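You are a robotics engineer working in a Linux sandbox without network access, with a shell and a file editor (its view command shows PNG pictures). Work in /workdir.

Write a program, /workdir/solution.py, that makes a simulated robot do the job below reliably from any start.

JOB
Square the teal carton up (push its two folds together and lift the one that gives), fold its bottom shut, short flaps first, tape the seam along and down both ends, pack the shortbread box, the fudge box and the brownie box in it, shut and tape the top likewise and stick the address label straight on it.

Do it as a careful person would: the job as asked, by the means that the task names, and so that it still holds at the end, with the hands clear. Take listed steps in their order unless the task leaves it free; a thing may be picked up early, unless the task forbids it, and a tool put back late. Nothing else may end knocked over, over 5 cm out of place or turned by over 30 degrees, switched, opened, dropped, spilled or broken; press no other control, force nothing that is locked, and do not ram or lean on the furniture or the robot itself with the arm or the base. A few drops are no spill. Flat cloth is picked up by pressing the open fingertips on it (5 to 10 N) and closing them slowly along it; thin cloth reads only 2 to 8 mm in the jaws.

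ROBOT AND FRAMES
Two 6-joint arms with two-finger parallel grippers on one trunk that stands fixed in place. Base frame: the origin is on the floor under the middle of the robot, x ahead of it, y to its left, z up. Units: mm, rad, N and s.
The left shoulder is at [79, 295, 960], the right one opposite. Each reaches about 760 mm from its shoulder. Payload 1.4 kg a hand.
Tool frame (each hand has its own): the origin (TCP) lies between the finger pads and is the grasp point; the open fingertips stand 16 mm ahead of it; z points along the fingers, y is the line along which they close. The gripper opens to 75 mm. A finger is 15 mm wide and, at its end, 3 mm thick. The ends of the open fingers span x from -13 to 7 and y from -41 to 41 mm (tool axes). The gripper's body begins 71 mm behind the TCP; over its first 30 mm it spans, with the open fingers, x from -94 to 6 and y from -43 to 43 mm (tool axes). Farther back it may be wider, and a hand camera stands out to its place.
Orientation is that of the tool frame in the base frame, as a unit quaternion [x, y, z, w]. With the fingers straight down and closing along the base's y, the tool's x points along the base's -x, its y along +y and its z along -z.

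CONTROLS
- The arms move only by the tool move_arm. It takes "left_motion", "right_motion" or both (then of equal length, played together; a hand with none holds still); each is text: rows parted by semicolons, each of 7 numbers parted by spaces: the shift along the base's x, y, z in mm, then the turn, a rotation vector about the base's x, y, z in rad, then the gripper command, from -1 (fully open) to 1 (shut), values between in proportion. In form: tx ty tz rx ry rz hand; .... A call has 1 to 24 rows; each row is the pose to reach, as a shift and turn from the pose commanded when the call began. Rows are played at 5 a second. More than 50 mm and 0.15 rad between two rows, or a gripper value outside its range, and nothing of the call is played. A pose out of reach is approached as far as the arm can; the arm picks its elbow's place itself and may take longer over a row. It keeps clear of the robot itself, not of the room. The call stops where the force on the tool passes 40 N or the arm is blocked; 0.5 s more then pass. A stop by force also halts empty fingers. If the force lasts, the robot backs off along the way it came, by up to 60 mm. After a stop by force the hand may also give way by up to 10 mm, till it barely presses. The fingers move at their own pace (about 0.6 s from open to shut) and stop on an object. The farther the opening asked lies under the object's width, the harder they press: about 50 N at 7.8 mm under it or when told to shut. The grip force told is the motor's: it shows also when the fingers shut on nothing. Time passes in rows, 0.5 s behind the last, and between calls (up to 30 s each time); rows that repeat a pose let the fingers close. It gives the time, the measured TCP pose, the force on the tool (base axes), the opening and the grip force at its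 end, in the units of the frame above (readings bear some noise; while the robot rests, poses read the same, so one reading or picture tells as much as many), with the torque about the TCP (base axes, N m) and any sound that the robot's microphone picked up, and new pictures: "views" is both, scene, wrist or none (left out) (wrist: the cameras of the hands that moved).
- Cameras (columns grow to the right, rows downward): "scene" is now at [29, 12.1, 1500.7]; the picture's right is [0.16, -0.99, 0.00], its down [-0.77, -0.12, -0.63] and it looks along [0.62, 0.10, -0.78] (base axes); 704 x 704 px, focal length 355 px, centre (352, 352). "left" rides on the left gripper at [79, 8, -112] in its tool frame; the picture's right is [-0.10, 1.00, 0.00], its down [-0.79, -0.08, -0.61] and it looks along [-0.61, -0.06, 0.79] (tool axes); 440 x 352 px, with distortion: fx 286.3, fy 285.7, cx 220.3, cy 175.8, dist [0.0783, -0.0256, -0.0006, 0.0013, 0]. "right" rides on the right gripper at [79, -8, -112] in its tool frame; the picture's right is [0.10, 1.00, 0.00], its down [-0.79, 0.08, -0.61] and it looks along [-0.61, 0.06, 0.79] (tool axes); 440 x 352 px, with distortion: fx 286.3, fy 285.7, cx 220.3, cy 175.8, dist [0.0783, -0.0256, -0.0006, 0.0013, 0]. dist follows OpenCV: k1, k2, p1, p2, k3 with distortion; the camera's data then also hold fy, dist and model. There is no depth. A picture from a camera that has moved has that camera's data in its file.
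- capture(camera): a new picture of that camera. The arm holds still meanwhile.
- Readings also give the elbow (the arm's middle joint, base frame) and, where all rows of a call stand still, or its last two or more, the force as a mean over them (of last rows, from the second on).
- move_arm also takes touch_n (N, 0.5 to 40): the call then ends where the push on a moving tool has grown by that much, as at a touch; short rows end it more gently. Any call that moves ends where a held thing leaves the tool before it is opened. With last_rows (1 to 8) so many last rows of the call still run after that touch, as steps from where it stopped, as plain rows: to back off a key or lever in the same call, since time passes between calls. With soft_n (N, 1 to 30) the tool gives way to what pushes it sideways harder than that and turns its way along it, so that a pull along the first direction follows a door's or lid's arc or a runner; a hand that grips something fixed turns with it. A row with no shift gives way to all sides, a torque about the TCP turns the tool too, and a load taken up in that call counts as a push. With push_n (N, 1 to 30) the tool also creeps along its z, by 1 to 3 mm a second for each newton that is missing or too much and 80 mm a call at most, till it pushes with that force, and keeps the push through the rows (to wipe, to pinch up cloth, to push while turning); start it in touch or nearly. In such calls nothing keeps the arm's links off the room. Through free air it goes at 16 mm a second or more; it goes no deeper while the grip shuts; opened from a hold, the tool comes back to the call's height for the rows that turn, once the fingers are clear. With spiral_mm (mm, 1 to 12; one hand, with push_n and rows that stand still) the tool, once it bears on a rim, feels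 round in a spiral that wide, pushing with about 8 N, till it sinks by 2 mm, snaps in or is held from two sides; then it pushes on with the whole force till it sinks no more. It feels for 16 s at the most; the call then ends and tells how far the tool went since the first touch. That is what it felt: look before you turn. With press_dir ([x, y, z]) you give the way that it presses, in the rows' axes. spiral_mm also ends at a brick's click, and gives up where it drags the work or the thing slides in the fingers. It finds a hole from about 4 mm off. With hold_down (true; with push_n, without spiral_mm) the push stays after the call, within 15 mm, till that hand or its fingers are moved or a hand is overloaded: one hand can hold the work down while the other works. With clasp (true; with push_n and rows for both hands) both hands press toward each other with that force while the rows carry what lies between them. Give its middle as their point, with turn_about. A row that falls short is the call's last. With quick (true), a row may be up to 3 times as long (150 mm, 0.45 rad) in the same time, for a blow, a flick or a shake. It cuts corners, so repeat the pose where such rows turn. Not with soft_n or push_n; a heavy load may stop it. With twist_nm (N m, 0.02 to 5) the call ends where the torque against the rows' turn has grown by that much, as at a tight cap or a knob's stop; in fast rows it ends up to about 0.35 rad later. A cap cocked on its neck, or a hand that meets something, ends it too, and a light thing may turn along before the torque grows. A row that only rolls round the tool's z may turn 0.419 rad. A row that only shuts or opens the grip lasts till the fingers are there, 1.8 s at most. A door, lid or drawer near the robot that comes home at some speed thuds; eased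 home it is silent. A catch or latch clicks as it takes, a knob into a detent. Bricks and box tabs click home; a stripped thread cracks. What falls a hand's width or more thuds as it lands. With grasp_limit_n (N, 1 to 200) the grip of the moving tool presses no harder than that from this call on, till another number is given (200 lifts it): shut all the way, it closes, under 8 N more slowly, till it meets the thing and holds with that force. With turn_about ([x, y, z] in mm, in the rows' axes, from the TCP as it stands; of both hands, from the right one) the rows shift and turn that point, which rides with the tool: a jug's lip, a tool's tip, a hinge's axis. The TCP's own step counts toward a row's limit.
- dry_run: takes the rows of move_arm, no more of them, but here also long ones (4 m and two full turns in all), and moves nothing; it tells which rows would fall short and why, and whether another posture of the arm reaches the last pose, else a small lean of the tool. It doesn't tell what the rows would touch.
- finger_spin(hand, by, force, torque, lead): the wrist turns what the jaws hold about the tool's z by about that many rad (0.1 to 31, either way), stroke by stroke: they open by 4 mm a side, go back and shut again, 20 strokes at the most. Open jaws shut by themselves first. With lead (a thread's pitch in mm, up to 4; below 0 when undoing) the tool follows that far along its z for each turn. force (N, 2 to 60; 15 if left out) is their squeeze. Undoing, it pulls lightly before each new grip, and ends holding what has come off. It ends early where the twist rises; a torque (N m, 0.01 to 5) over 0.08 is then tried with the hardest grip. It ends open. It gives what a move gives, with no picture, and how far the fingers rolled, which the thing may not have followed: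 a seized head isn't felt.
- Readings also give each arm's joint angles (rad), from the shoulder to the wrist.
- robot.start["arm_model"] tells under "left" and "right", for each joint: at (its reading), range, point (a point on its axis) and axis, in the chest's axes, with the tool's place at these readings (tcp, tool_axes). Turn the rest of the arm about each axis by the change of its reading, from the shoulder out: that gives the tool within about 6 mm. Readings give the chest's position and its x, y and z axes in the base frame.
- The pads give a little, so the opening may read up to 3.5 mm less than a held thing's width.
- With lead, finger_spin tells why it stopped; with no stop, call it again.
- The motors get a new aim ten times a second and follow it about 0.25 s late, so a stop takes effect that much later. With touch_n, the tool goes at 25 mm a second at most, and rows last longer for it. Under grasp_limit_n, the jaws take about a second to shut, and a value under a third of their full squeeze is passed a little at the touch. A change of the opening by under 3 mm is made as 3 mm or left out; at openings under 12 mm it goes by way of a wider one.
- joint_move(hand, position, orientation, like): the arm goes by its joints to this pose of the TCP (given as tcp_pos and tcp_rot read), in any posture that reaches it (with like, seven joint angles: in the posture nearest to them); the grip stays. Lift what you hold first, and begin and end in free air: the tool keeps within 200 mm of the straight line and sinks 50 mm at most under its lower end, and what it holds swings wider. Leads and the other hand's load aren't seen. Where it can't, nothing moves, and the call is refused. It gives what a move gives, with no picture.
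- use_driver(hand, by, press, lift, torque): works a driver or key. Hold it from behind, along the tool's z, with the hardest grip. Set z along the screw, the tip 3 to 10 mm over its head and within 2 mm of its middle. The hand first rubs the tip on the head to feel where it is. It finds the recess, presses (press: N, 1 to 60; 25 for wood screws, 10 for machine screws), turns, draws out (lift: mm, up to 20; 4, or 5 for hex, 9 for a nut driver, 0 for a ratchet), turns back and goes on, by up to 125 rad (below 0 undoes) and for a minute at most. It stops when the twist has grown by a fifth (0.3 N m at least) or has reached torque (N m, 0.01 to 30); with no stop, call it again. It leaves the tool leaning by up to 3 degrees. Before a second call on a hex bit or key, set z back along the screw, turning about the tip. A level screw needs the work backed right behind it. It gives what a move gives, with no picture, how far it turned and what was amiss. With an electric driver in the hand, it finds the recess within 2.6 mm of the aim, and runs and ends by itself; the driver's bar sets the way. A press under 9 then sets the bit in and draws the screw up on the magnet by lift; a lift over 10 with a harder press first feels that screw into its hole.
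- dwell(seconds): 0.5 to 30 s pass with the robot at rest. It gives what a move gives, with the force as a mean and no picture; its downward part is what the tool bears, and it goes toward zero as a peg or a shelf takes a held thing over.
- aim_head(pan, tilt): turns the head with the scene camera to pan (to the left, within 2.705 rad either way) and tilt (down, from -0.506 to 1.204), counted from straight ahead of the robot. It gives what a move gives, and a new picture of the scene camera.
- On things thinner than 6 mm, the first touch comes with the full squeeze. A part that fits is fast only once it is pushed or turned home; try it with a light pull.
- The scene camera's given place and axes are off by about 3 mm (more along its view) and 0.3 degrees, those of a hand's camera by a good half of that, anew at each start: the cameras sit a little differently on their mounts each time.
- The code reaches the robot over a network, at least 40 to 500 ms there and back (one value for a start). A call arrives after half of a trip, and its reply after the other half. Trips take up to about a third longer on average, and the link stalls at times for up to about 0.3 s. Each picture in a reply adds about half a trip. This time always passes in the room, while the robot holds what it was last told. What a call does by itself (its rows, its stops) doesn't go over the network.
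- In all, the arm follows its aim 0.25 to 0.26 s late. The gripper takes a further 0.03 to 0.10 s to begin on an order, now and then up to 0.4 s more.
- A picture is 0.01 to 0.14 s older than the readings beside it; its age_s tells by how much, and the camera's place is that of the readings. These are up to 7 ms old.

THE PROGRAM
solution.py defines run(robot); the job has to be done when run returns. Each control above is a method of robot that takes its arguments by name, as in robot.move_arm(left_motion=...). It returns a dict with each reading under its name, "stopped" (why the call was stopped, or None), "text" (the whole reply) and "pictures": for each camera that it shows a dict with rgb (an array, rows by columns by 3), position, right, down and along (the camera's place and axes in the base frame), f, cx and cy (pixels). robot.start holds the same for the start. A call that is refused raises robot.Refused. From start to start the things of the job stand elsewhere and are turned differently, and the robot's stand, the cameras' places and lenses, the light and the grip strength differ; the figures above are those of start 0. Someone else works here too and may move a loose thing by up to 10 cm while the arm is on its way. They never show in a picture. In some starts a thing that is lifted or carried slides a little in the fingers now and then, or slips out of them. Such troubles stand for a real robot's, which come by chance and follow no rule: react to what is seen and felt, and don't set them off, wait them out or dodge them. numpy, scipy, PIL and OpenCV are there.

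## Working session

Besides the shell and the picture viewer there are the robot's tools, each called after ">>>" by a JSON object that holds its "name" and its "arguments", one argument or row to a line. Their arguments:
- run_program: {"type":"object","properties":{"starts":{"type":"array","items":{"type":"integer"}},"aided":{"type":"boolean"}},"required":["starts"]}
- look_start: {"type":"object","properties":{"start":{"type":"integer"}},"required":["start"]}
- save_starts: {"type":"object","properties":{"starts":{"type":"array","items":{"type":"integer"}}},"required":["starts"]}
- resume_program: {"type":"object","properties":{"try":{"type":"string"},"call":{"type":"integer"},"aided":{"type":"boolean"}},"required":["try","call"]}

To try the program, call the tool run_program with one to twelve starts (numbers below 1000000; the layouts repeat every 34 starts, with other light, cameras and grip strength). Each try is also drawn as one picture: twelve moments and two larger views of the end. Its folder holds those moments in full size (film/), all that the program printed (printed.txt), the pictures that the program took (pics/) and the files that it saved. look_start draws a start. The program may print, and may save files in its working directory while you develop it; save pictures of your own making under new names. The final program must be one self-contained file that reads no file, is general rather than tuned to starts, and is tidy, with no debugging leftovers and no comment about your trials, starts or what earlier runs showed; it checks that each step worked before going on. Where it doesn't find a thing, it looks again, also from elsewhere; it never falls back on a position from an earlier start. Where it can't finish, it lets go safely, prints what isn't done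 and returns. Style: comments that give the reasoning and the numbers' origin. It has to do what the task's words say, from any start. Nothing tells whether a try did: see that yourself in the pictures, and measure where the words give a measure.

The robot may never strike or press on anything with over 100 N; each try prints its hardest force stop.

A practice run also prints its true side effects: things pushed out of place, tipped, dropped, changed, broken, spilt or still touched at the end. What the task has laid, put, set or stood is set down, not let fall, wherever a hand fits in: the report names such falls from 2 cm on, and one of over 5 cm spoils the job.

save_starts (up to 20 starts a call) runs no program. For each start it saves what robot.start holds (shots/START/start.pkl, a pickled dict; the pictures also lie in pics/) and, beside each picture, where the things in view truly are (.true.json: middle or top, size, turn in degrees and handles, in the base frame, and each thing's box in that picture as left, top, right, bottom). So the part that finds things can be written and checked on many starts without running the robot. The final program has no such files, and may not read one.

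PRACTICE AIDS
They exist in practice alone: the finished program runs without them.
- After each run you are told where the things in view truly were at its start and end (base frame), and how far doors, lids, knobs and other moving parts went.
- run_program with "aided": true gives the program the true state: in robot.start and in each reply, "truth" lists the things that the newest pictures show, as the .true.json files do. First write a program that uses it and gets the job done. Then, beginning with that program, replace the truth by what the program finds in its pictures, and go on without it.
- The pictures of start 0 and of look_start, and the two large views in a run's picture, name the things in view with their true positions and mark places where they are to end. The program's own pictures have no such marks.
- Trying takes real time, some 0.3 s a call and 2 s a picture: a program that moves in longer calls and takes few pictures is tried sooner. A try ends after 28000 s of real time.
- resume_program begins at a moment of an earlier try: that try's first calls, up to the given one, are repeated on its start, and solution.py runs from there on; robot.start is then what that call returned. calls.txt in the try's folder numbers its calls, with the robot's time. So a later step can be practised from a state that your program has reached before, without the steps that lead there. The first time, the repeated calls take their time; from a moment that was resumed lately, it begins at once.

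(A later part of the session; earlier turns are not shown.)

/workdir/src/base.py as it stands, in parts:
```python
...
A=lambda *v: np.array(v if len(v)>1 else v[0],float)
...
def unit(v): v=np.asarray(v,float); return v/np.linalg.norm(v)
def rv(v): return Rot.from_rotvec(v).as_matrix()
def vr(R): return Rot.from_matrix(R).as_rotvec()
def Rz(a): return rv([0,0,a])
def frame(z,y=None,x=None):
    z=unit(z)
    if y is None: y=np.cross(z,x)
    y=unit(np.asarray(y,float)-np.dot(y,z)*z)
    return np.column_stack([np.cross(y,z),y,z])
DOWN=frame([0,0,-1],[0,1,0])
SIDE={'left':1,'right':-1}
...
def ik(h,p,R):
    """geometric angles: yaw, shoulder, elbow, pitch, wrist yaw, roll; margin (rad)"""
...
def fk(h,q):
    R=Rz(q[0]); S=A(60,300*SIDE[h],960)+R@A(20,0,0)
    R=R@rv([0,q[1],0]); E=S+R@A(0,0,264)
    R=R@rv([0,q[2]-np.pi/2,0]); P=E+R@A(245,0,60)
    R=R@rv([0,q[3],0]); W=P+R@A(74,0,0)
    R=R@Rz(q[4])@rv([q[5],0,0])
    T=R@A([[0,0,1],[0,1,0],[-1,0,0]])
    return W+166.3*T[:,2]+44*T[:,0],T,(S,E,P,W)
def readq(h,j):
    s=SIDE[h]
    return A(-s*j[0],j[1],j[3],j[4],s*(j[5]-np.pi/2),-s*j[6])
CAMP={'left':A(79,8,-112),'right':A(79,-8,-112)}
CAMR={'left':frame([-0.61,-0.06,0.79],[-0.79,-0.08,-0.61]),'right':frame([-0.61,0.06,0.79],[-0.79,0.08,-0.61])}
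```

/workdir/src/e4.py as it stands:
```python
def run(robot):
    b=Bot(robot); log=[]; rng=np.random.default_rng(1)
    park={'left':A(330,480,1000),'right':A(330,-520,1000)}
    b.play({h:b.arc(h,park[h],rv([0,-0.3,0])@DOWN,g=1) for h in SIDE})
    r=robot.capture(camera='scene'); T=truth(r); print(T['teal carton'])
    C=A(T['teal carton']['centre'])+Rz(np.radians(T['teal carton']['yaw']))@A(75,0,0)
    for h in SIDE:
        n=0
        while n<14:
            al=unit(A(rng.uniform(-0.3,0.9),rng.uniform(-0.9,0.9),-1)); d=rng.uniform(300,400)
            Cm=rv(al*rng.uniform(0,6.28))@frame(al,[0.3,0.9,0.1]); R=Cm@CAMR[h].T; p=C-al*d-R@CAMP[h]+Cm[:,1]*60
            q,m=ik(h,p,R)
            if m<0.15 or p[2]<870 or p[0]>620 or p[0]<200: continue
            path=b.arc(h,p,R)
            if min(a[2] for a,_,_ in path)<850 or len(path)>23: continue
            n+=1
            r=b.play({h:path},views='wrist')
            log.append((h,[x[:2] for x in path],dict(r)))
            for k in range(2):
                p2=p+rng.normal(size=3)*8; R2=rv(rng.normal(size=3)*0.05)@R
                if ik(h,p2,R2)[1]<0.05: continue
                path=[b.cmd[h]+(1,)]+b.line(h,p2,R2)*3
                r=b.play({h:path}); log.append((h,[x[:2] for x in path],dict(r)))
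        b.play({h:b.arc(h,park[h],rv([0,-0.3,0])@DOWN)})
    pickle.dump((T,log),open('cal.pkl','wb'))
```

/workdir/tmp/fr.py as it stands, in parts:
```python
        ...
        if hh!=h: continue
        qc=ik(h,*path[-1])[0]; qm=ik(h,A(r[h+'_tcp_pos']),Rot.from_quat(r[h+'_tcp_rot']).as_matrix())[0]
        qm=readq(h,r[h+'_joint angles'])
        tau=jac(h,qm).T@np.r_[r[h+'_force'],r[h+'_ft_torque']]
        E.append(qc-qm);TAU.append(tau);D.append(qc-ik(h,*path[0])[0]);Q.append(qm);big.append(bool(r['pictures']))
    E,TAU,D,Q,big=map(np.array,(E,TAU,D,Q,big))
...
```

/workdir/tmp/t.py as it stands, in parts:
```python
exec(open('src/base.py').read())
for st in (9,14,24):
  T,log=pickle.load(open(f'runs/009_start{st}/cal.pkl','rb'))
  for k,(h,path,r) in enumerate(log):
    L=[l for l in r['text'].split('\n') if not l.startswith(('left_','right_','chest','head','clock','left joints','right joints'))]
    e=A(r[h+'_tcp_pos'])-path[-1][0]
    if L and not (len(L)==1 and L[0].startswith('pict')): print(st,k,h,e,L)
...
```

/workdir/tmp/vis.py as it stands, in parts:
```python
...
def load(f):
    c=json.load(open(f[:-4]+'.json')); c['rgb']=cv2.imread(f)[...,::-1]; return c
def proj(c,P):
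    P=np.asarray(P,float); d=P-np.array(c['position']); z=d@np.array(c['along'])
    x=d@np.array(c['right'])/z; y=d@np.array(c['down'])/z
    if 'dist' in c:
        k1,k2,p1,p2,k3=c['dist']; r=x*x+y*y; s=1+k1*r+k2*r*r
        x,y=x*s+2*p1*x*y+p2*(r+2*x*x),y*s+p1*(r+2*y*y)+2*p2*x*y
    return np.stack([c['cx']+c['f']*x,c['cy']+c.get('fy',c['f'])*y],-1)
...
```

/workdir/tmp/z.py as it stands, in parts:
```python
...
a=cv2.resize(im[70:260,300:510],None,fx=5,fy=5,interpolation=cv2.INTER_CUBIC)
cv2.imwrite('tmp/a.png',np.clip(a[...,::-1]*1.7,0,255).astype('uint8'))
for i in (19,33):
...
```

```bash
cd /workdir; cat > tmp/pnp.py <<'E'
exec(open('src/base.py').read()); exec(open('tmp/vis.py').read())
from scipy.optimize import least_squares
from scipy.ndimage import map_coordinates
def teal(rgb):
    f=cv2.GaussianBlur(rgb.astype('float32'),(0,0),0.7)
    return (np.minimum(f[...,1],f[...,2])-f[...,0]-0.5*abs(f[...,1]-f[...,2]))/(f.sum(2)+40)
def flat_quads(C,yaw):
    a=A(np.cos(yaw),np.sin(yaw),0); b=np.cross(Z,a); Q=[]
    def q(a0,a1,z0,z1,hw,b0=None):
        for dz in (-1.5,1.5):
            Q.append([C+a*u+b*v+Z*(z+dz-C[2]) for u,v,z in ((a0,-hw,z0),(a1,-hw,z1),(a1,hw,z1),(a0,hw,z0))])
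    q(-105,105,741.7,741.7,50.5);q(-103,103,741.7,741.7,125.5)
    q(105,255,741.7,747,47);q(108,252,741.7,747,122)
    q(-105,45,745.5,751,47);q(-102,42,745.5,751,122)
    q(45,255,751,751,50.5);q(47,253,751,751,125.5)
    return np.array(Q)
def adj(c,x):
    R=rv(x[:3]); d=dict(c)
    for k in('right','down','along'): d[k]=R@A(c[k])
    d['position']=A(c['position'])+x[3:]; return d
def edges(c,Q,t,gray,rng):
    H,W=t.shape; M=np.zeros((H*2,W*2),'uint8')
    uv=proj(c,Q)
    for q in Q:
        e=np.concatenate([np.linspace(q[i],q[(i+1)%4],6,endpoint=False) for i in range(4)])
        cv2.fillPoly(M,[np.round((proj(c,e)*2-0.5)*16).astype('int32')],1,shift=4)
    P=[];N=[];O=[]
    for q,u in zip(Q,uv):
        for i in range(4):
            n=max(2,int(np.linalg.norm(u[i]-u[(i+1)%4])/6)); s=(np.arange(n)+.5)/n
            p=q[i]+s[:,None]*(q[(i+1)%4]-q[i]); a=proj(c,p); d=proj(c,p+unit(q[(i+1)%4]-q[i]))-a; d/=np.linalg.norm(d,axis=1)[:,None]
            nn=np.c_[d[:,1],-d[:,0]]; nn*=np.sign(((a-u.mean(0))*nn).sum(1))[:,None]
            ok=(a[:,0]>4)&(a[:,0]<W-4)&(a[:,1]>4)&(a[:,1]<H-4)
            p,a,nn=p[ok],a[ok],nn[ok]
            o=((a+nn*0.9)*2).astype(int); ok=M[o[:,1],o[:,0]]==0
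            P+=list(p[ok]);N+=list(nn[ok]);O+=list(a[ok])
    P,N,O=map(np.array,(P,N,O)); s=np.arange(-rng,rng+.1,.5)
    g=O[:,None]+s[None,:,None]*N[:,None]-0.5
    v=map_coordinates(t,[g[...,1],g[...,0]],order=1,mode='nearest'); G=map_coordinates(gray,[g[...,1],g[...,0]],order=1,mode='nearest')
    d=v[:,:-6]-v[:,6:]; k=d.argmax(1); r=np.arange(len(k))
    dg=G[:,2:]-G[:,:-2]
    ok=(d[r,k]>0.07)&(G[r,np.minimum(k+9,len(s)-1)]>G[r,k]*1.1)
    off=[]
    for i,kk in zip(r,k):
        w=np.clip(dg[i,kk:kk+6],0,None)**2; off.append((w*s[kk+1:kk+7][:len(w)]).sum()/(w.sum()+1e-9))
    return P[ok],N[ok],(O+np.array(off)[:,None]*N)[ok]
out={}
for st in (9,14,24):
    T,log=pickle.load(open(f'runs/009_start{st}/cal.pkl','rb'))
    Q=flat_quads(A(T['teal carton']['centre']),np.radians(T['teal carton']['yaw'])); ims=[]
    for h,path,r in log:
        if not r['pictures']: continue
        c=r['pictures'][h]; t=teal(c['rgb']); gray=cv2.GaussianBlur(c['rgb'][...,0].astype('float32'),(0,0),0.7); x=np.zeros(6)
        for rng in (30,18,10,6,5):
            P,N,O=edges(adj(c,x),Q,t,gray,rng)
            f=lambda x:np.r_[((proj(adj(c,x),P)-O)*N).sum(1),x[:3]/0.1,x[3:]/20]
            x=least_squares(f,x,loss='cauchy',f_scale=rng/8,x_scale=[.01]*3+[3]*3).x
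        res=f(x)[:-6]; R=Rot.from_quat(r[h+'_tcp_rot']).as_matrix(); p=A(r[h+'_tcp_pos'])
        dp=x[3:]+(rv(x[:3])-np.eye(3))@(p-c['position'])
        out.setdefault((st,h),[]).append((readq(h,r[h+'_joint angles']),p,R,x,dp,len(P),np.median(abs(res)),[(a,b,cc) for a,b,cc in zip(P,N,O)],{k:v for k,v in c.items() if k!='rgb'}))
        if st!=14: print(st,h,len(P),'%.2f'%np.median(abs(res)),'rot',np.degrees(x[:3]).round(1),'tool',np.degrees(R.T@x[:3]).round(1),'dTCP',dp.round(0))
        im=c['rgb'][...,::-1].copy()
        for q in Q[1::2]: cv2.polylines(im,[proj(adj(c,x),q).astype('int32')],True,(0,0,255),1)
        for o in O: cv2.circle(im,tuple(o.astype(int)),1,(0,255,255),-1)
        ims.append(im)
    if st==9: cv2.imwrite('tmp/a.png',np.vstack([np.hstack(ims[i:i+4]) for i in (0,14)]))
pickle.dump(out,open('tmp/pnp.pkl','wb'))
E
python3 tmp/pnp.py
```

```text
9 left 130 0.30 rot [-6.   1.9  4.6] tool [ 0.4 -1.8 -7.6] dTCP [-6. -3.  4.]
9 left 227 0.46 rot [-1.2  0.5  5.1] tool [ 1.7 -2.3 -4.4] dTCP [-4. -6.  1.]
9 left 120 0.28 rot [ -8.3 -11.4   2.2] tool [12.4 -4.6  5.3] dTCP [ -4.  18. -72.]
9 left 135 0.20 rot [-2.9  0.1  5.9] tool [ 2.4  0.4 -6.1] dTCP [ -1. -11.   2.]
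9 left 122 0.19 rot [-2.4  1.   5.2] tool [ 2.   1.3 -5.3] dTCP [ 1. -8.  5.]
9 left 181 0.16 rot [-0.1  0.4  3.7] tool [ 2.6 -1.  -2.4] dTCP [-6.  1. -1.]
9 left 140 0.29 rot [-1.8 -0.1  5.4] tool [ 3.2 -1.4 -4.5] dTCP [-3. -2. -2.]
9 left 149 0.22 rot [-2.3  1.2  5.4] tool [ 2.4  0.2 -5.5] dTCP [-2. -8.  5.]
9 left 169 0.39 rot [-2.5  1.5  4.6] tool [ 2.6 -0.6 -4.7] dTCP [-5. -4.  7.]
9 left 99 0.19 rot [-7.  -0.2  4.3] tool [-0.8 -0.8 -8.1] dTCP [-9. -2. -7.]
9 left 153 0.25 rot [-2.1  0.2  5.7] tool [ 2.3 -0.5 -5.6] dTCP [ -3. -10.  -0.]
9 left 74 0.08 rot [-5.   0.1  5. ] tool [-2.5  0.6 -6.6] dTCP [-8. -7.  0.]
9 left 112 0.26 rot [-6.  -0.1  5. ] tool [-1.9 -0.9 -7.5] dTCP [-5. -2. -4.]
9 left 243 0.38 rot [-1.1  0.9  4.8] tool [ 1.8 -1.9 -4.3] dTCP [-3. -6.  2.]
9 right 128 0.16 rot [-0.7  5.7 -0.1] tool [-4.4  1.8 -3.2] dTCP [14. -8. 14.]
9 right 102 0.17 rot [-1.5 11.8 -0.7] tool [-10.    1.3  -6.4] dTCP [20. -8. 53.]
9 right 112 0.18 rot [0.3 1.1 1.3] tool [-0.7 -1.4 -0.8] dTCP [ 8. -5. -9.]
9 right 114 0.25 rot [0.4 1.6 0.7] tool [-1.5 -0.1 -1. ] dTCP [  5. -10.  -6.]
9 right 79 0.14 rot [0.  1.8 1.2] tool [-1.5 -1.1 -1.2] dTCP [ 5. -8. -8.]
9 right 96 0.19 rot [-0.4 13.8  0.3] tool [-13.    0.5  -4.4] dTCP [54. -2. 29.]
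9 right 122 0.20 rot [-0.1  2.7  0. ] tool [-2.3 -0.2 -1.4] dTCP [ 8. -5. -5.]
9 right 102 0.15 rot [-0.1 -3.4  0.7] tool [ 2.8 -2.1 -0.1] dTCP [-14.  -7. -21.]
9 right 125 0.22 rot [ 1.3 -0.5  0.3] tool [-0.4  1.3 -0.5] dTCP [ 4.  2. -1.]
9 right 121 0.08 rot [ 1.1 -0.5 -0.2] tool [-1.2  0.2 -0.3] dTCP [2. 7. 1.]
9 right 83 0.27 rot [ 1.6 -4.6  0.9] tool [-1.6 -4.1 -2.3] dTCP [-18.  -6. -17.]
9 right 87 0.15 rot [-1.1  1.2  0.3] tool [-1.1  0.2 -1.2] dTCP [ 6. -7. -7.]
9 right 102 0.18 rot [ 0.6 -4.6  0.9] tool [ 4.1 -2.3 -0.8] dTCP [-18.  -6. -16.]
9 right 107 0.23 rot [-0.4  2.7  0.5] tool [-2.3  0.3 -1.6] dTCP [ 9. 18. -1.]
24 left 127 0.36 rot [-5.   1.4  2.8] tool [ 0.  -2.  -5.5] dTCP [ -2.  16. -21.]
24 left 240 0.72 rot [-0.2  3.1  4.1] tool [ 0.9  0.4 -5.1] dTCP [-2. -0.  2.]
24 left 143 0.26 rot [-3.1  0.9  2.8] tool [ 1.5 -0.9 -3.9] dTCP [ 4. 12. -9.]
24 left 145 0.27 rot [-2.9  0.7  2.7] tool [ 1.2 -0.8 -3.7] dTCP [ 0. 10. -9.]
24 left 146 0.49 rot [-4.8  0.9  1.5] tool [-1.5 -1.2 -4.7] dTCP [ -3.  14. -21.]
24 left 93 0.11 rot [-3.5  1.4  1.5] tool [ 0.7 -1.  -3.9] dTCP [  3.  13. -11.]
24 left 111 0.22 rot [-2.1  1.   4. ] tool [-0.2 -0.9 -4.6] dTCP [-6. 13. -9.]
24 left 156 0.56 rot [-1.8  3.   1.8] tool [ 1.1 -1.7 -3.3] dTCP [ 4.  9. -5.]
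24 left 90 0.17 rot [-2.8 -0.1  3.2] tool [ 0.6  0.4 -4.1] dTCP [ -0.   6. -16.]
24 left 77 0.08 rot [-2.3  0.7  3.1] tool [ 1.2  0.3 -3.7] dTCP [ -4.   7. -12.]
24 left 143 0.20 rot [-2.7  2.3  3.1] tool [ 2.  -1.1 -4.1] dTCP [-0. 10. -8.]
24 left 189 0.20 rot [-0.8  3.3  3. ] tool [ 0.7  1.  -4.3] dTCP [-0.  2.  2.]
24 left 154 0.30 rot [-1.3  5.1  1. ] tool [-0.1  1.4 -5.1] dTCP [4. 8. 4.]
24 left 145 0.25 rot [-1.1  5.9  2.9] tool [-2.1  1.2 -6.2] dTCP [8. 3. 9.]
24 right 91 0.26 rot [0.5 1.2 1.2] tool [1.  1.5 0. ] dTCP [ 4. -1. -2.]
24 right 136 0.26 rot [-1.2 -0.3 -0.7] tool [ 1.  -0.7  0.6] dTCP [-8.  6.  5.]
24 right 173 0.27 rot [1.  1.1 1.2] tool [1.5 0.9 0.7] dTCP [ 7.  3. -2.]
24 right 132 0.23 rot [-1.4  1.3  0.9] tool [ 1.9  0.1 -1.1] dTCP [ 1. -2. -3.]
24 right 93 0.19 rot [-0.9  1.3  0.9] tool [-1.4  0.1 -1.1] dTCP [ 0.  2. -6.]
24 right 154 0.38 rot [-0.1  1.9  1. ] tool [-1.4 -1.3 -0.9] dTCP [ 6. -4. -9.]
24 right 78 0.22 rot [0.4 4.  1.8] tool [-3.6 -1.1 -2.3] dTCP [ 17. -14.   2.]
24 right 75 0.15 rot [-1.4  1.8  0.8] tool [ 2.2 -0.5 -0.9] dTCP [ 1. -1. -4.]
24 right 75 0.23 rot [-0.1  2.6  1.4] tool [-2.4 -0.8 -1.4] dTCP [10. -6. -5.]
24 right 121 0.18 rot [-2.   0.6  0.1] tool [-0.3  0.8 -1.9] dTCP [ 8. -3.  2.]
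24 right 100 0.19 rot [-1.2  2.2  1.3] tool [-1.1  1.3 -2.3] dTCP [ 7. -7.  4.]
24 right 151 0.34 rot [-3.4  1.9 -1. ] tool [-3.1 -0.2 -2.6] dTCP [15.  2. -7.]
24 right 93 0.17 rot [-0.2  1.9  1.5] tool [-1.4  0.8 -1.8] dTCP [ 6. -4. -3.]
24 right 114 0.27 rot [-1.6  1.3  1. ] tool [ 1.9  0.2 -1.2] dTCP [ 1. -2. -2.]
```

View /workdir/tmp/a.png

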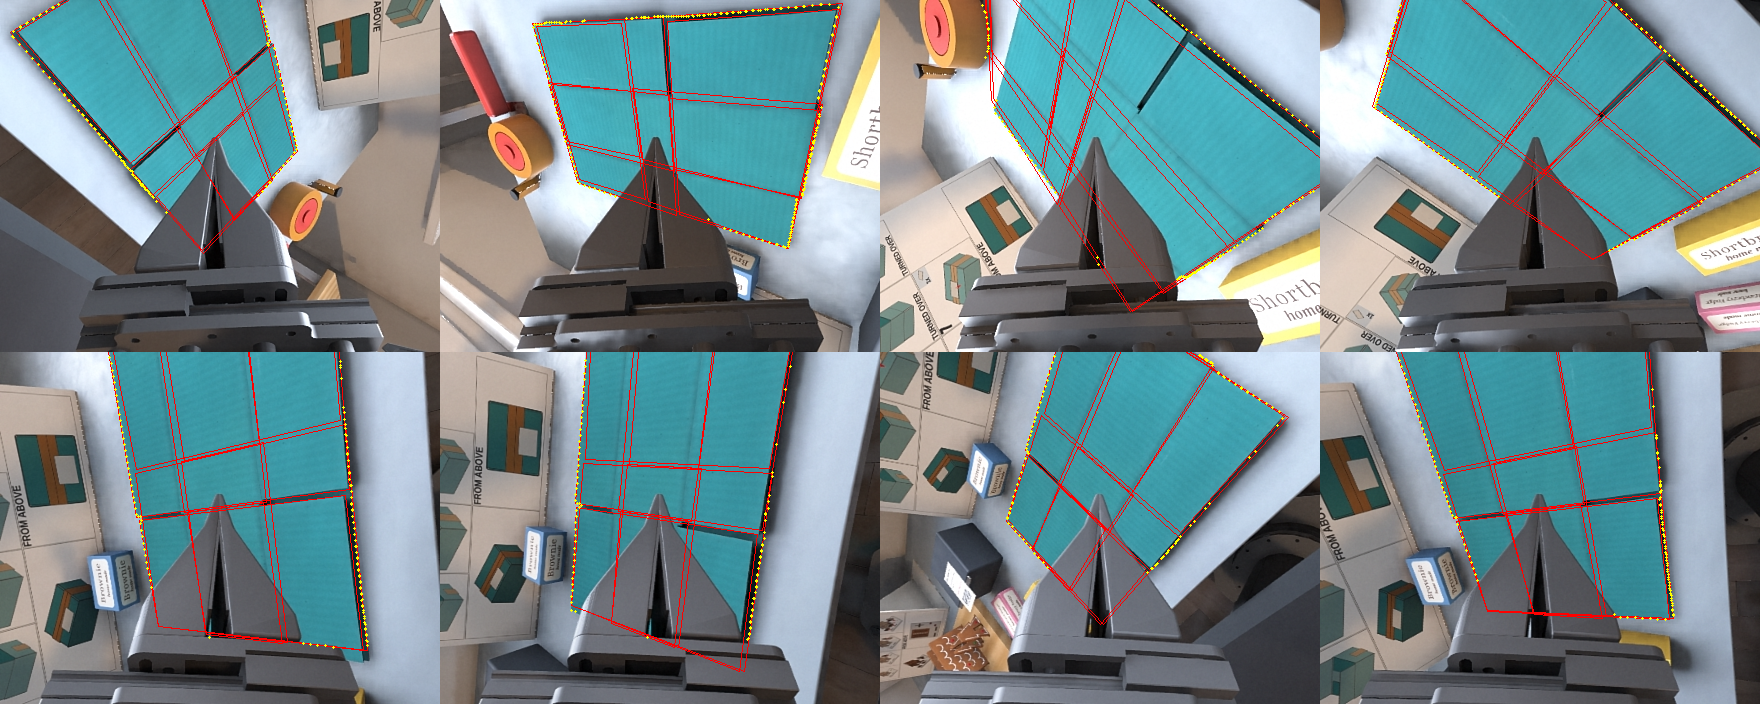

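```bash
cd /workdir; sed -n '1,/^out={}/p' tmp/pnp.py > tmp/pnplib.py; cat > tmp/pnp2.py <<'E'
exec(open('tmp/pnplib.py').read())
np.set_printoptions(precision=1)
def axes(h,q):
    R=Rz(q[0]); _,T,(S,E,P,W)=fk(h,q); R4=R@rv([0,q[1]+q[2]-np.pi/2+q[3],0])
    return [Z,R[:,1],R[:,1],R[:,1],R4[:,2],T[:,2]],[A(60,300*SIDE[h],960),S,E,P,W,W]
def grav(h,q):
    p,T,(S,E,P,W)=fk(h,q); ax,pt=axes(h,q)
    masses=[(1,(S+E)/2,1.3),(2,(E+P)/2,0.9),(3,(P+W)/2,0.45),(4,W+15*T[:,2],0.4),(5,W+75*T[:,2]+6*T[:,0],0.65)]
    return A([sum(np.dot(ax[i],np.cross((c-pt[i])/1000,-Z*9.81*m)) for j,c,m in masses if j>=i) for i in range(6)])
def camof(h,q,c,x,mode,g):
    dq=x[:6].copy()
    if mode>=1: dq+=x[12:18]*np.tanh(g/0.01)
    if mode>=2: dq+=x[18:24]*g/A(1,7,5,1.5,.5,.05)
    p0,R0,_=fk(h,q); p1,R1,_=fk(h,q+dq); d=dict(c); Rc=R1@rv(x[6:9])@R0.T
    for k in('right','down','along'): d[k]=Rc@A(c[k])
    d['position']=p1+R1@(R0.T@(c['position']-p0)+x[9:12]); return d,p1-p0,vr(R1@R0.T)
init=pickle.load(open('tmp/pnp.pkl','rb'))
for st in (9,14,24):
  T,log=pickle.load(open(f'runs/009_start{st}/cal.pkl','rb'))
  Q=flat_quads(A(T['teal carton']['centre']),np.radians(T['teal carton']['yaw']))
  for h in SIDE:
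    V=[(readq(h,r[h+'_joint angles']),r['pictures'][h]) for hh,_,r in log if hh==h and r['pictures']]
    V=[(q,c,teal(c['rgb']),cv2.GaussianBlur(c['rgb'][...,0].astype('float32'),(0,0),0.7),grav(h,q)) for q,c in V]
    x=np.zeros(24); sig=A([.05]*6+[.004]*3+[2]*3+[.02]*6+[.02]*6)
    for it,(rng,mode) in enumerate(((0,0),(12,0),(8,2),(5,2),(5,0),(5,1),(5,2))):
        if it==0: D=[tuple(map(np.array,zip(*o[7]))) for o in init[st,h]]; rng=20
        elif it<4: D=[edges(camof(h,q,c,x,mode,g)[0],Q,t,gr,rng) for q,c,t,gr,g in V]
        f=lambda x:np.concatenate([((proj(camof(h,v[0],v[1],x,mode,v[4])[0],P)-O)*N).sum(1) for v,(P,N,O) in zip(V,D)]+[x/sig*1.0])
        x=least_squares(f,x,loss='soft_l1',f_scale=rng/6,x_scale=sig,max_nfev=12).x
        if it>=4:
            print(st,h,'mode',mode,'med %.2f p90 %.2f'%tuple(np.percentile(abs(f(x)[:-24]),[50,90])),'off',np.degrees(x[:6]),'play',np.degrees(x[12:18]),'sag',np.degrees(x[18:]),'cam',np.degrees(x[6:9]),x[9:12])
    E=np.array([camof(h,v[0],v[1],x,2,v[4])[1] for v in V]); print('   dTCP mean',E.mean(0),'sd',E.std(0))
E
time python3 tmp/pnp2.py
```

```text
9 left mode 0 med 0.88 p90 2.27 off [-0.1  1.  -0.2 -2.6 -0.7 -6.3] play [-0. -0. -0. -0.  0. -0.] sag [ 0.  -0.  -0.   0.   0.  -0.7] cam [-0.1 -0.1 -0.1] [ 4.3  0.4 -8.6]
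9 left mode 1 med 0.90 p90 2.18 off [-0.1  0.9 -0.1 -2.3 -0.7 -6.4] play [-0.   0.1 -0.  -0.3  0.   0.5] sag [ 0.  0.  0.  0.  0. -0.] cam [-0.  -0.4 -0.1] [ 6.5  1.1 -7.5]
9 left mode 2 med 0.71 p90 1.94 off [-0.1 -0.9 -0.2 -3.  -0.6 -6.3] play [ 0.  -0.1 -0.  -0.3  0.1 -0.6] sag [0.  0.9 1.2 0.4 0.2 2.3] cam [ 0.  -0.1 -0.1] [ 5.4  1.1 -6.2]
   dTCP mean [ 2.4 -8.  -3.1] sd [4.  3.1 4.6]
9 right mode 0 med 0.73 p90 2.70 off [-0.8 -1.5  0.5  0.9  0.6 -1.3] play [ 0. -0. -0. -0. -0.  0.] sag [ 0.   0.   0.2 -0.1  0.  -0.7] cam [ 0.1  0.3 -0.1] [-2.8  2.7 11.3]
9 right mode 1 med 0.66 p90 2.18 off [-0.8 -1.4  0.5  0.7  0.9 -1.2] play [ 0.  -0.   0.1  0.2 -0.1 -0.2] sag [0. 0. 0. 0. 0. 0.] cam [ 0.7  0.4 -0.1] [-2.7  3.2 10.7]
9 right mode 2 med 0.56 p90 1.78 off [-0.8 -0.3  0.5  1.5  0.9 -1.2] play [-0.   0.3  0.1  0.1  0.1 -0.6] sag [ 0.  -0.5 -1.3  1.1 -0.4  1.7] cam [ 0.6  0.1 -0.1] [-0.1  3.4 11.3]
   dTCP mean [-0.6 -2.7  3.9] sd [1.2 0.6 1.6]
14 left mode 0 med 0.96 p90 2.18 off [ 0.9 -0.7  1.2  2.5  0.5  1.6] play [ 0.  0.  0.  0. -0. -0.] sag [ 0. -0.  0. -0. -0.  0.] cam [-1.  -0.2  0. ] [-4.2 -4.1  8.5]
14 left mode 1 med 0.87 p90 2.27 off [ 1.  -0.4  0.8  2.3  0.4  1.5] play [ 0.  -0.1  0.1  0.3 -0.2 -0.2] sag [0. 0. 0. 0. 0. 0.] cam [-1.1 -0.2  0. ] [-4.6 -4.8  7.7]
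14 left mode 2 med 0.92 p90 2.07 off [1.  0.7 0.6 2.5 0.4 1.5] play [-0.   0.1  0.1  0.3 -0.1 -0.2] sag [ 0.  -0.8  0.1 -0.7 -0.2  0.2] cam [-1.2 -0.2  0. ] [-4.4 -5.2  6.9]
   dTCP mean [ 3.7 14.6 -2.8] sd [3.4 1.4 3. ]
14 right mode 0 med 1.51 p90 3.75 off [-0.4 -1.8  0.8  0.2  0.2  0.6] play [-0.   0.1  0.   0.1  0.   0.6] sag [-0.  -0.7 -0.9 -0.1 -0.4 -2.2] cam [0.5 0.5 0.1] [-7.1  2.7  8.7]
14 right mode 1 med 0.88 p90 2.84 off [-0.4 -1.5  0.6  0.3 -0.1  0.5] play [-0.  -0.2  0.1  0.2 -0.2 -0.3] sag [0. 0. 0. 0. 0. 0.] cam [0.5 0.8 0. ] [-9.1  3.5  8.5]
14 right mode 2 med 0.78 p90 2.30 off [-0.4  0.8  0.1  1.4 -0.   0.7] play [-0.   0.1  0.   0.2  0.   0.9] sag [ 0.  -1.  -1.4 -0.2 -0.7 -2.8] cam [0.4 0.1 0. ] [-4.5  2.6  9.1]
   dTCP mean [ 1.1 -1.8  5.4] sd [0.8 0.6 1.7]
24 left mode 0 med 0.83 p90 2.33 off [ 1.1  0.3  0.5  0.  -1.7 -3.8] play [ 0. -0. -0.  0. -0. -0.] sag [ 0. -0. -0. -0.  0. -0.] cam [-0.5 -0.2  0. ] [ 3.4 -4.2 -1.2]
24 left mode 1 med 0.87 p90 2.24 off [ 1.1  0.1  0.7 -0.2 -1.7 -3.8] play [-0.   0.   0.1 -0.   0.2  0.1] sag [0. 0. 0. 0. 0. 0.] cam [-0.4 -0.2  0. ] [ 3.6 -3.8 -0.3]
24 left mode 2 med 0.82 p90 2.20 off [ 1.1  0.   0.3 -0.2 -1.6 -3.8] play [ 0.   0.   0.  -0.   0.3  0.5] sag [-0.   0.4  0.1  0.3 -0.5 -0.9] cam [-0.4 -0.3  0. ] [ 5.  -3.6 -1.5]
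   dTCP mean [ 2.1  5.6 -8.1] sd [1.5 1.7 4.7]
24 right mode 0 med 1.02 p90 3.34 off [-0.2 -0.6 -0.2  1.6 -0.1 -1.6] play [ 0. -0.  0. -0. -0.  0.] sag [ 0.   0.  -0.  -0.   0.   0.4] cam [-0.1  0.5  0. ] [-5.2 -1.7  6.6]
24 right mode 1 med 1.05 p90 2.82 off [-0.2 -0.8  0.1  1.4 -0.1 -1.6] play [ 0.  -0.1  0.   0.1  0.  -0.4] sag [0. 0. 0. 0. 0. 0.] cam [-0.   0.8  0.1] [-6.7 -1.3  6.8]
24 right mode 2 med 0.88 p90 2.48 off [-0.3  0.9 -0.1  2.5  0.  -1.2] play [ 0.   0.1 -0.   0.   0.1  1.3] sag [ 0.  -0.8 -1.4  0.7 -0.2 -4. ] cam [0.4 0.3 0. ] [-3.5  1.1  7.4]
   dTCP mean [-0.7 -2.4  4.9] sd [1.4 1.3 2.3]
real	0m21.223s
user	0m37.292s
sys	0m0.096s
```

```bash
cd /workdir; cat > src/mover.py <<'E'
FRIC=A(4.5,13,10,11,9,8)/1000
class Bot:
    def __init__(s,robot,off=None,state=None):
        s.r=robot; s.last=dict(robot.start); s.cmd={}; s.grip={}; s.goal={}; s.dir={}; s.bias={}; s.qd={}
        s.off={h:np.radians(off[h]) if off else np.zeros(6) for h in SIDE}
        for h in SIDE:
            s.cmd[h]=s.readpose(h); s.grip[h]=-1. if s.last[h+'_grip_width']>73 else 1.
            s.dir[h]=np.zeros(6); s.bias[h]=np.zeros(6); s.goal[h]=s.pose(h); s.qd[h]=s.q(h)
        if state: s.__dict__.update(state)
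        s.n=0
    def state(s): return {k:getattr(s,k) for k in('cmd','grip','goal','dir','bias','qd')}
    def readpose(s,h): return A(s.last[h+'_tcp_pos']),Rot.from_quat(s.last[h+'_tcp_rot']).as_matrix()
    def q(s,h): return readq(h,s.last[h+'_joint angles'])+s.off[h]
    def pose(s,h): return fk(h,s.q(h))[:2]
    def note(s,r):
        s.last={**s.last,**r}; return r
    def rows(s,h,path):
        out=[]; d=s.dir[h]; q0=s.qd[h]; pp,Rp=s.cmd[h]
        for p,R,g in path:
            q,m=ik(h,p,R)
            if q is None: raise Exception('unreachable %s %s %s'%(h,p,R[:,2]))
            if m<0: print('JOINT LIMIT',h,p,q)
            d=np.clip(d+(q-q0)/0.003,-1,1); q0=q
            out.append((*fk(h,q-s.off[h]+s.bias[h]+d*FRIC)[:2],g,q,d,p,R))
        return out
    def play(s,paths,verbose=False,**kw):
        n=max(len(p) for p in paths.values())
        rows={h:s.rows(h,list(p)+[p[-1]]*(n-len(p))) for h,p in paths.items()}
        i=0
        while i<len(next(iter(rows.values()))):
            prev={h:(rows[h][i-1][:2] if i else s.cmd[h]) for h in rows}
            if any(np.linalg.norm(rows[h][i][0]-prev[h][0])>49 or np.linalg.norm(vr(rows[h][i][1]@prev[h][1].T))>0.148 for h in rows):
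                for h in rows:
                    a=rows[h][i]; rows[h].insert(i,((a[0]+prev[h][0])/2,rv(vr(a[1]@prev[h][1].T)/2)@prev[h][1])+a[2:])
            else: i+=1
        n=i
        for i in range(0,n,24):
            args={}
            for h,p in rows.items():
                p0,R0=s.cmd[h]
                args[h+'_motion']=';'.join(' '.join('%.4f'%v for v in (*(a[0]-p0),*vr(a[1]@R0.T),a[2])) for a in p[i:i+24])
            k=dict(kw)
            if i+24<n: k.pop('views',None)
            r=s.note(s.r.move_arm(**args,**k))
            for h,p in rows.items():
                a=p[i:i+24][-1]; s.cmd[h]=a[:2]; s.grip[h]=a[2]; s.qd[h]=a[3]; s.dir[h]=a[4]; s.goal[h]=a[5:]
            if verbose: print(r['text'])
            if r['stopped'] or 'out of reach' in r['text']:
                print('STOP',r['stopped'],[l for l in r['text'].split('\n') if 'reach' in l])
                for h in paths: s.cmd[h]=s.readpose(h); s.goal[h]=s.pose(h); s.qd[h]=s.q(h); s.dir[h]*=0
                break
        for l in r['text'].split('\n'):
            if not l.startswith(('left_','right_','chest','head','clock','left joints','right joints','pict','stopped')): print('TEXT',l)
        return r
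    def learn(s,h,k=0.7):
        s.bias[h]=s.bias[h]+k*np.clip(s.qd[h]-s.q(h),-0.02,0.02)
    def line(s,h,p,R=None,g=None,step=35,turn=0.11,start=None):
        p0,R0=(start or s.goal[h])[:2]; R=R0 if R is None else R; g=s.grip[h] if g is None else g
        w=vr(R@R0.T); n=int(max(1,np.ceil(np.linalg.norm(p-p0)/step),np.ceil(np.linalg.norm(w)/turn)))
        return [(p0+(p-p0)*i/n,rv(w*i/n)@R0,g) for i in range(1,n+1)]
    def arc(s,h,p,R,g=None):
        q0=s.qd[h]; q1,m=ik(h,p,R); g=s.grip[h] if g is None else g
        if m<0: print('OUT OF RANGE',h,p,q1,m)
        for n in range(1,99):
            P=[fk(h,q0+(q1-q0)*i/n)[:2] for i in range(n+1)]
            if all(np.linalg.norm(a[0]-b[0])<40 and np.linalg.norm(vr(a[1]@b[1].T))<0.12 for a,b in zip(P,P[1:])): break
        return [(a,b,g) for a,b in P[1:]]
    def go(s,h,p,R=None,g=None,step=35,**kw): return s.play({h:s.line(h,p,R,g,step)},**kw)
    def by(s,h,d,**kw): return s.go(h,s.goal[h][0]+A(d),**kw)
    def jaw(s,h,g,**kw): return s.play({h:[s.goal[h]+(g,)]*4},**kw)
    def show(s,tag='',hs=SIDE):
        for h in hs:
            p,R=s.pose(h); print(' ',tag,h[0],'tip',(p+16*R[:,2]).round(0),'err',(p-s.goal[h][0]).round(0),np.degrees(vr(R@s.goal[h][1].T)).round(0),'F',np.round(s.last[h+'_force']),'w',s.last[h+'_grip_width'])
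def cam_pose(h,target,along,dist):
    best=None
    for a in np.arange(0,2*np.pi,0.1):
        C=rv(unit(along)*a)@frame(along,[0.3,0.9,0.1]); R=C@CAMR[h].T; p=target-unit(along)*dist-R@CAMP[h]
        q,m=ik(h,p,R)
        if best is None or m>best[0]: best=(m,p,R)
    return best
def truth(r):
    return {t['name']:t for t in r['truth']}
def report(b,tag='',cam='scene'):
    r=b.note(b.r.capture(camera=cam)); T=truth(r) if 'truth' in r else {}; out=[]
    for n,t in T.items():
        if n.startswith('teal carton '):
            if 'now' in t: out.append('%s=%d'%(''.join(w[0] for w in n.split()[2:]),t['now']))
        elif n in('teal carton',) or 'tape' in n: out.append('|%s %s yaw %d tilt %s'%(n[4:],A(t['centre']).astype(int),t['yaw'],t.get('tilt')))
    print('##',tag,' '.join(sorted(out)))
    return T
def tip(p,R): return A(p)-16*R[:,2]
OFF24={'left':[1.1,0.3,0.5,0,-1.7,-3.8],'right':[-0.2,-0.6,-0.2,1.6,-0.1,-1.6]}
E
cat > src/e3.py <<'E'
def run(robot):
    b=Bot(robot,OFF24)
    C=A(475,-55,740)
    Rl=rv([-0.7,0,0])@rv([0,-0.3,0])@DOWN; Rr=rv([0.6,0,0])@rv([0,-0.4,0])@DOWN
    Lf=C+A(0,105,0); Rf=C+A(0,-255,0)
    b.play({'left':b.arc('left',tip(Lf+A(0,15,60),Rl),Rl,g=1),'right':b.arc('right',tip(Rf+A(0,-12,70),Rr),Rr,g=1)}); b.show()
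    for z in (30,10,0,-10):
        b.play({'left':b.line('left',tip(Lf+A(0,15,z),Rl),step=10),'right':b.line('right',tip(Rf+A(0,-12,z),Rr),step=10)}); b.show(z)
    b.play({'left':b.line('left',tip(Lf+A(0,2,-3),Rl),step=5),'right':b.line('right',tip(Rf+A(0,-2,2),Rr),step=5)},views='both'); b.show()
    for y in (10,20):
        b.play({'right':b.line('right',tip(Rf+A(0,y,3),Rr),step=3)}); b.show(); report(b)
    last=0
    for a in (10,20,40,60,80,90,105):
        rows=[]
        for t in np.radians(np.linspace(last,a,6)[1:]):
            rows.append((tip(Rf+A(0,150*(1-np.cos(t))+20*np.cos(t),150*np.sin(t)-10*np.sin(t)),Rr),Rr,1))
        last=a
        b.play({'right':rows}); b.show(); report(b,str(a))
    b.by('right',(0,-100,60),step=15); report(b,'released')
    robot.dwell(seconds=10); report(b,'released')
E
cat src/base.py src/mover.py src/e3.py > solution.py
```

```text
(no output)
```

>>> {"name": "run_program", "arguments": {
  "starts": [24],
  "aided": true
}}

```text
start 24: the program ran to its end; ended at 38 s after 28 calls; force stops 0; side effects: none; picture: runs/010_start24/film.png
truly, at the start (base frame, mm): teal carton middle [475.0, -55.0, 742.0], turned -90.0 degrees; shortbread box middle [335.0, 226.0, 759.0], turned 105.0 degrees; teal carton inside top [430.0, -55.0, 818.0], turned -90.0 degrees; fudge box middle [483.0, 241.0, 756.0], turned 157.0 degrees; brownie box middle [641.0, -105.0, 758.0], turned -86.0 degrees; address label middle [593.0, 195.0, 815.0], turned -90.0 degrees; teal carton back bottom flap middle [386.0, -205.0, 751.0], turned to 0.0 degrees (shut 90.0, open 0.0); teal carton front bottom flap middle [386.0, -55.0, 742.0], turned to 0.0 degrees (shut 90.0, open 0.0); teal carton left bottom flap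 middle [390.0, -25.0, 748.0], turned to 0.0 degrees (shut 90.0, open 0.0); teal carton back wall middle [475.0, -205.0, 751.0], turned to 178.0 degrees (shut 90.0, open 0.0); swirl lollipop middle [448.0, 408.0, 779.0], turned -90.0 degrees; peppermint stick middle [401.0, 408.0, 772.0], turned 0.0 degrees; teal carton left wall middle [475.0, -25.0, 748.0], turned to 2.0 degrees (shut 90.0, open 0.0); teal carton back top flap middle [564.0, -205.0, 751.0], turned to 0.0 degrees (shut 90.0, open 0.0); green-dotted tree biscuit middle [555.0, 386.0, 783.0], turned 0.0 degrees; label feeder middle [631.0, 195.0, 777.0], turned -90.0 degrees
truly, at the end (base frame, mm): teal carton middle [499.0, -40.0, 763.0], turned -67.0 degrees; shortbread box middle [335.0, 226.0, 759.0], turned 105.0 degrees; teal carton inside top [445.0, -63.0, 830.0], turned -67.0 degrees; fudge box middle [483.0, 241.0, 756.0], turned 157.0 degrees; brownie box middle [641.0, -105.0, 758.0], turned -86.0 degrees; teal carton left wall middle [485.0, -12.0, 770.0], turned to 2.0 degrees (shut 90.0, open 0.0); teal carton left top flap middle [562.0, 21.0, 786.0], turned to -0.2 degrees (shut 90.0, open 0.0); teal carton front top flap middle [579.0, -5.0, 780.0], turned to 0.5 degrees (shut 90.0, open 0.0); teal carton left bottom flap middle [409.0, -46.0, 754.0], turned to -1.2 degrees (shut 90.0, open 0.0); teal carton front bottom flap middle [418.0, -74.0, 748.0], turned to 1.7 degrees (shut 90.0, open 0.0); label feeder middle [631.0, 195.0, 777.0], turned -90.0 degrees; teal carton back wall middle [557.0, -178.0, 772.0], turned to 178.0 degrees (shut 90.0, open 0.0); red tape gun middle [506.0, -431.0, 769.0], turned 2.0 degrees; teal carton back top flap middle [637.0, -143.0, 789.0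], turned to -0.6 degrees (shut 90.0, open 0.0); teal carton back bottom flap middle [476.0, -213.0, 756.0], turned to -0.9 degrees (shut 90.0, open 0.0); biscuit holder middle [510.0, 408.0, 755.0], turned -90.0 degrees
truly, parts that move: teal carton back bottom flap turns from 90 (shut) to 0 (open) degrees: 0 at the start, -0.9 to 0 on the way, -0.9 at the end; teal carton front bottom flap turns from 90 (shut) to 0 (open) degrees: 0 at the start, 0 to 1.7 on the way, 1.7 at the end; teal carton left bottom flap turns from 90 (shut) to 0 (open) degrees: 0 at the start, -1.3 to 0 on the way, -1.2 at the end; teal carton back wall turns from 90 (shut) to 0 (open) degrees: 178 at the start, 178 to 178 on the way, 178 at the end; teal carton left wall turns from 90 (shut) to 0 (open) degrees: 2 at the start, 2 to 2 on the way, 2 at the end; teal carton back top flap turns from 90 (shut) to 0 (open) degrees: 0 at the start, -0.8 to 0 on the way, -0.6 at the end; teal carton left top flap turns from 90 (shut) to 0 (open) degrees: 0 at the start, -0.2 to 0 on the way, -0.2 at the end; teal carton front top flap turns from 90 (shut) to 0 (open) degrees: 0 at the start, 0 to 0.5 on the way, 0.5 at the end
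ilt 0 |tape gun [ 506 -431  769] yaw 2 tilt 0
   l tip [475.  54. 740.] err [0. 1. 3.] [0. 0. 0.] F [-3.  2.  1.] w 0.0
   r tip [ 480. -310.  758.] err [  5. -20.  -6.] [-4. -1. -2.] F [ 4. -6. -2.] w 0.0
## 10 bbf=0 btf=0 bw=178 fbf=0 ftf=0 lbf=0 ltf=0 lw=2 rbf=0 rw=2 | carton [474 -52 745] yaw -89 tilt 2 |tape gun [ 506 -431  769] yaw 2 tilt 0
   l tip [475.  54. 740.] err [0. 2. 3.] [0. 0. 0.] F [-3.  3. -0.] w 0.0
   r tip [ 480. -307.  780.] err [  5. -24.  -8.] [-5. -1. -2.] F [-2. -5. -4.] w 0.0
## 20 bbf=0 btf=0 bw=178 fbf=0 ftf=0 lbf=0 ltf=0 lw=2 rbf=0 rw=2 | carton [474 -51 751] yaw -90 tilt 5 |tape gun [ 506 -431  769] yaw 2 tilt 0
   l tip [476.  55. 740.] err [1. 3. 3.] [0. 0. 0.] F [-1.  3.  1.] w 0.0
   r tip [ 491. -297.  826.] err [ 15. -35.  -3.] [-7. -3. -3.] F [-1. -8. -2.] w 0.0
## 40 bbf=0 btf=0 bw=178 fbf=0 ftf=0 lbf=0 ltf=0 lw=2 rbf=0 rw=2 | carton [477 -48 764] yaw -88 tilt 12 |tape gun [ 506 -431  769] yaw 2 tilt 0
   l tip [476.  56. 739.] err [1. 3. 2.] [0. 0. 0.] F [-1.  4.  1.] w 0.0
   r tip [ 506. -281.  867.] err [ 29. -53.   6.] [-10.  -6.  -6.] F [  1. -11.   1.] w 0.0
## 60 bbf=0 btf=0 bw=178 fbf=0 ftf=0 lbf=0 ltf=0 lw=2 rbf=0 rw=2 | carton [482 -43 776] yaw -85 tilt 19 |tape gun [ 506 -431  769] yaw 2 tilt 0
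   l tip [477.  59. 740.] err [2. 6. 3.] [0. 1. 1.] F [-1.  3.  2.] w 0.0
   r tip [ 537. -258.  902.] err [ 58. -72.  24.] [-12. -13. -10.] F [  2. -15.   4.] w 0.0
## 80 bbf=0 btf=0 bw=178 fbf=0 ftf=0 lbf=0 ltf=0 lw=2 rbf=0 rw=2 | carton [492 -36 786] yaw -79 tilt 25
   l tip [477.  59. 740.] err [2. 7. 3.] [0. 1. 1.] F [-1.  4.  1.] w 0.0
   r tip [ 555. -242.  921.] err [ 75. -78.  40.] [-12. -17. -12.] F [  3. -17.   7.] w 0.0
## 90 bbf=0 btf=0 bw=178 fbf=0 ftf=0 lbf=0 ltf=0 lw=2 rbf=0 rw=2 | carton [498 -31 792] yaw -75 tilt 29
STOP stopped in row 5 (right hand): the arm was blocked; the commanded pose is now the measured one []
TEXT stops so far: 1
   l tip [475.  65. 739.] err [ 0. 13.  2.] [0. 2. 2.] F [-0.  0.  0.] w 0.0
   r tip [ 591. -216.  953.] err [0. 0. 0.] [0. 0. 0.] F [-2.  0.  1.] w 0.0
## 105 bbf=0 btf=0 bw=178 fbf=1 ftf=0 lbf=-1 ltf=0 lw=2 rbf=0 rw=2 | carton [499 -40 761] yaw -67 tilt 8
TEXT stops so far: 1
## released btf=0 bw=178 fbf=1 ftf=0 lbf=-1 ltf=0 lw=2 rbf=1 rw=2 | carton [499 -40 763] yaw -67 tilt 11 |tape gun [ 506 -431  769] yaw 2 tilt 0
## released btf=0 bw=178 fbf=1 ftf=0 lbf=-1 ltf=0 lw=2 rbf=1 rw=2 | carton [499 -40 763] yaw -67 tilt 11 |tape gun [ 506 -431  769] yaw 2 tilt 0
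```

```bash
cd /workdir; cat > tmp/last.sh <<'E'
ls -dt /workdir/runs/*/ | head -1
E
chmod +x tmp/last.sh; d=$(tmp/last.sh); cut -c1-200 $d/printed.txt
```

```text
   l tip [474.  66. 799.] err [-1.  1. -1.] [0. 0. 0.] F [-1.  1.  2.] w 0.0
   r tip [ 473. -324.  808.] err [-2. -2. -2.] [ 0.  1. -0.] F [-5.  4.  1.] w 0.0
  30 l tip [473.  66. 769.] err [-2.  1. -1.] [0. 0. 0.] F [-0. -0.  1.] w 0.0
  30 r tip [ 475. -324.  770.] err [-1. -2. -0.] [ 0. -0. -0.] F [0. 0. 2.] w 0.0
  10 l tip [472.  66. 749.] err [-2.  1. -1.] [0. 1. 0.] F [ 0. -0.  2.] w 0.0
  10 r tip [ 474. -325.  752.] err [-1. -3.  2.] [ 0. -0. -0.] F [-0.  0.  4.] w 0.0
  0 l tip [474.  66. 740.] err [-1.  1. -0.] [-0.  0. -0.] F [-0. -0.  5.] w 0.0
  0 r tip [ 477. -321.  750.] err [1. 0. 9.] [ 1. -1.  0.] F [-5.  2.  8.] w 0.0
  -10 l tip [474.  65. 738.] err [-1. -0.  8.] [-1.  1.  0.] F [-8.  2.  7.] w 0.0
  -10 r tip [ 478. -318.  746.] err [ 3.  3. 15.] [ 2. -2.  1.] F [-5.  2. 10.] w 0.0
   l tip [474.  53. 740.] err [-1.  1.  3.] [-0.  1. -0.] F [-2.  1. -1.] w 0.0
   r tip [ 478. -316.  748.] err [ 3. -4.  5.] [ 0. -1. -1.] F [ 4. -4.  0.] w 0.0
   l tip [474.  53. 740.] err [-1.  1.  3.] [-0.  1. -0.] F [-2.  1.  0.] w 0.0
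   r tip [ 480. -311.  748.] err [  5. -11.   5.] [-1. -1. -1.] F [ 3. -7.  1.] w 0.0
##  bbf=0 btf=0 bw=178 fbf=0 ftf=0 lbf=0 ltf=0 lw=2 rbf=0 rw=2 | carton [475 -53 742] yaw -90 tilt 0 |tape gun [ 506 -431  769] yaw 2 tilt 0
   l tip [474.  54. 739.] err [-0.  2.  2.] [0. 0. 0.] F [-2.  2.  0.] w 0.0
   r tip [ 481. -310.  748.] err [  5. -19.   5.] [-2. -1. -2.] F [ 2. -8.  2.] w 0.0
##  bbf=0 btf=0 bw=178 fbf=0 ftf=0 lbf=0 ltf=0 lw=2 rbf=0 rw=2 | carton [474 -52 742] yaw -90 tilt 0 |tape gun [ 506 -431  769] yaw 2 tilt 0
   l tip [475.  54. 740.] err [0. 1. 3.] [0. 0. 0.] F [-3.  2.  1.] w 0.0
   r tip [ 480. -310.  758.] err [  5. -20.  -6.] [-4. -1. -2.] F [ 4. -6. -2.] w 0.0
## 10 bbf=0 btf=0 bw=178 fbf=0 ftf=0 lbf=0 ltf=0 lw=2 rbf=0 rw=2 | carton [474 -52 745] yaw -89 tilt 2 |tape gun [ 506 -431  769] yaw 2 tilt 0
   l tip [475.  54. 740.] err [0. 2. 3.] [0. 0. 0.] F [-3.  3. -0.] w 0.0
   r tip [ 480. -307.  780.] err [  5. -24.  -8.] [-5. -1. -2.] F [-2. -5. -4.] w 0.0
## 20 bbf=0 btf=0 bw=178 fbf=0 ftf=0 lbf=0 ltf=0 lw=2 rbf=0 rw=2 | carton [474 -51 751] yaw -90 tilt 5 |tape gun [ 506 -431  769] yaw 2 tilt 0
   l tip [476.  55. 740.] err [1. 3. 3.] [0. 0. 0.] F [-1.  3.  1.] w 0.0
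   r tip [ 491. -297.  826.] err [ 15. -35.  -3.] [-7. -3. -3.] F [-1. -8. -2.] w 0.0
## 40 bbf=0 btf=0 bw=178 fbf=0 ftf=0 lbf=0 ltf=0 lw=2 rbf=0 rw=2 | carton [477 -48 764] yaw -88 tilt 12 |tape gun [ 506 -431  769] yaw 2 tilt 0
   l tip [476.  56. 739.] err [1. 3. 2.] [0. 0. 0.] F [-1.  4.  1.] w 0.0
   r tip [ 506. -281.  867.] err [ 29. -53.   6.] [-10.  -6.  -6.] F [  1. -11.   1.] w 0.0
## 60 bbf=0 btf=0 bw=178 fbf=0 ftf=0 lbf=0 ltf=0 lw=2 rbf=0 rw=2 | carton [482 -43 776] yaw -85 tilt 19 |tape gun [ 506 -431  769] yaw 2 tilt 0
   l tip [477.  59. 740.] err [2. 6. 3.] [0. 1. 1.] F [-1.  3.  2.] w 0.0
   r tip [ 537. -258.  902.] err [ 58. -72.  24.] [-12. -13. -10.] F [  2. -15.   4.] w 0.0
## 80 bbf=0 btf=0 bw=178 fbf=0 ftf=0 lbf=0 ltf=0 lw=2 rbf=0 rw=2 | carton [492 -36 786] yaw -79 tilt 25
   l tip [477.  59. 740.] err [2. 7. 3.] [0. 1. 1.] F [-1.  4.  1.] w 0.0
   r tip [ 555. -242.  921.] err [ 75. -78.  40.] [-12. -17. -12.] F [  3. -17.   7.] w 0.0
## 90 bbf=0 btf=0 bw=178 fbf=0 ftf=0 lbf=0 ltf=0 lw=2 rbf=0 rw=2 | carton [498 -31 792] yaw -75 tilt 29
STOP stopped in row 5 (right hand): the arm was blocked; the commanded pose is now the measured one []
TEXT stops so far: 1
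   l tip [475.  65. 739.] err [ 0. 13.  2.] [0. 2. 2.] F [-0.  0.  0.] w 0.0
   r tip [ 591. -216.  953.] err [0. 0. 0.] [0. 0. 0.] F [-2.  0.  1.] w 0.0
## 105 bbf=0 btf=0 bw=178 fbf=1 ftf=0 lbf=-1 ltf=0 lw=2 rbf=0 rw=2 | carton [499 -40 761] yaw -67 tilt 8
TEXT stops so far: 1
## released btf=0 bw=178 fbf=1 ftf=0 lbf=-1 ltf=0 lw=2 rbf=1 rw=2 | carton [499 -40 763] yaw -67 tilt 11 |tape gun [ 506 -431  769] yaw 2 tilt 0
## released btf=0 bw=178 fbf=1 ftf=0 lbf=-1 ltf=0 lw=2 rbf=1 rw=2 | carton [499 -40 763] yaw -67 tilt 11 |tape gun [ 506 -431  769] yaw 2 tilt 0
```

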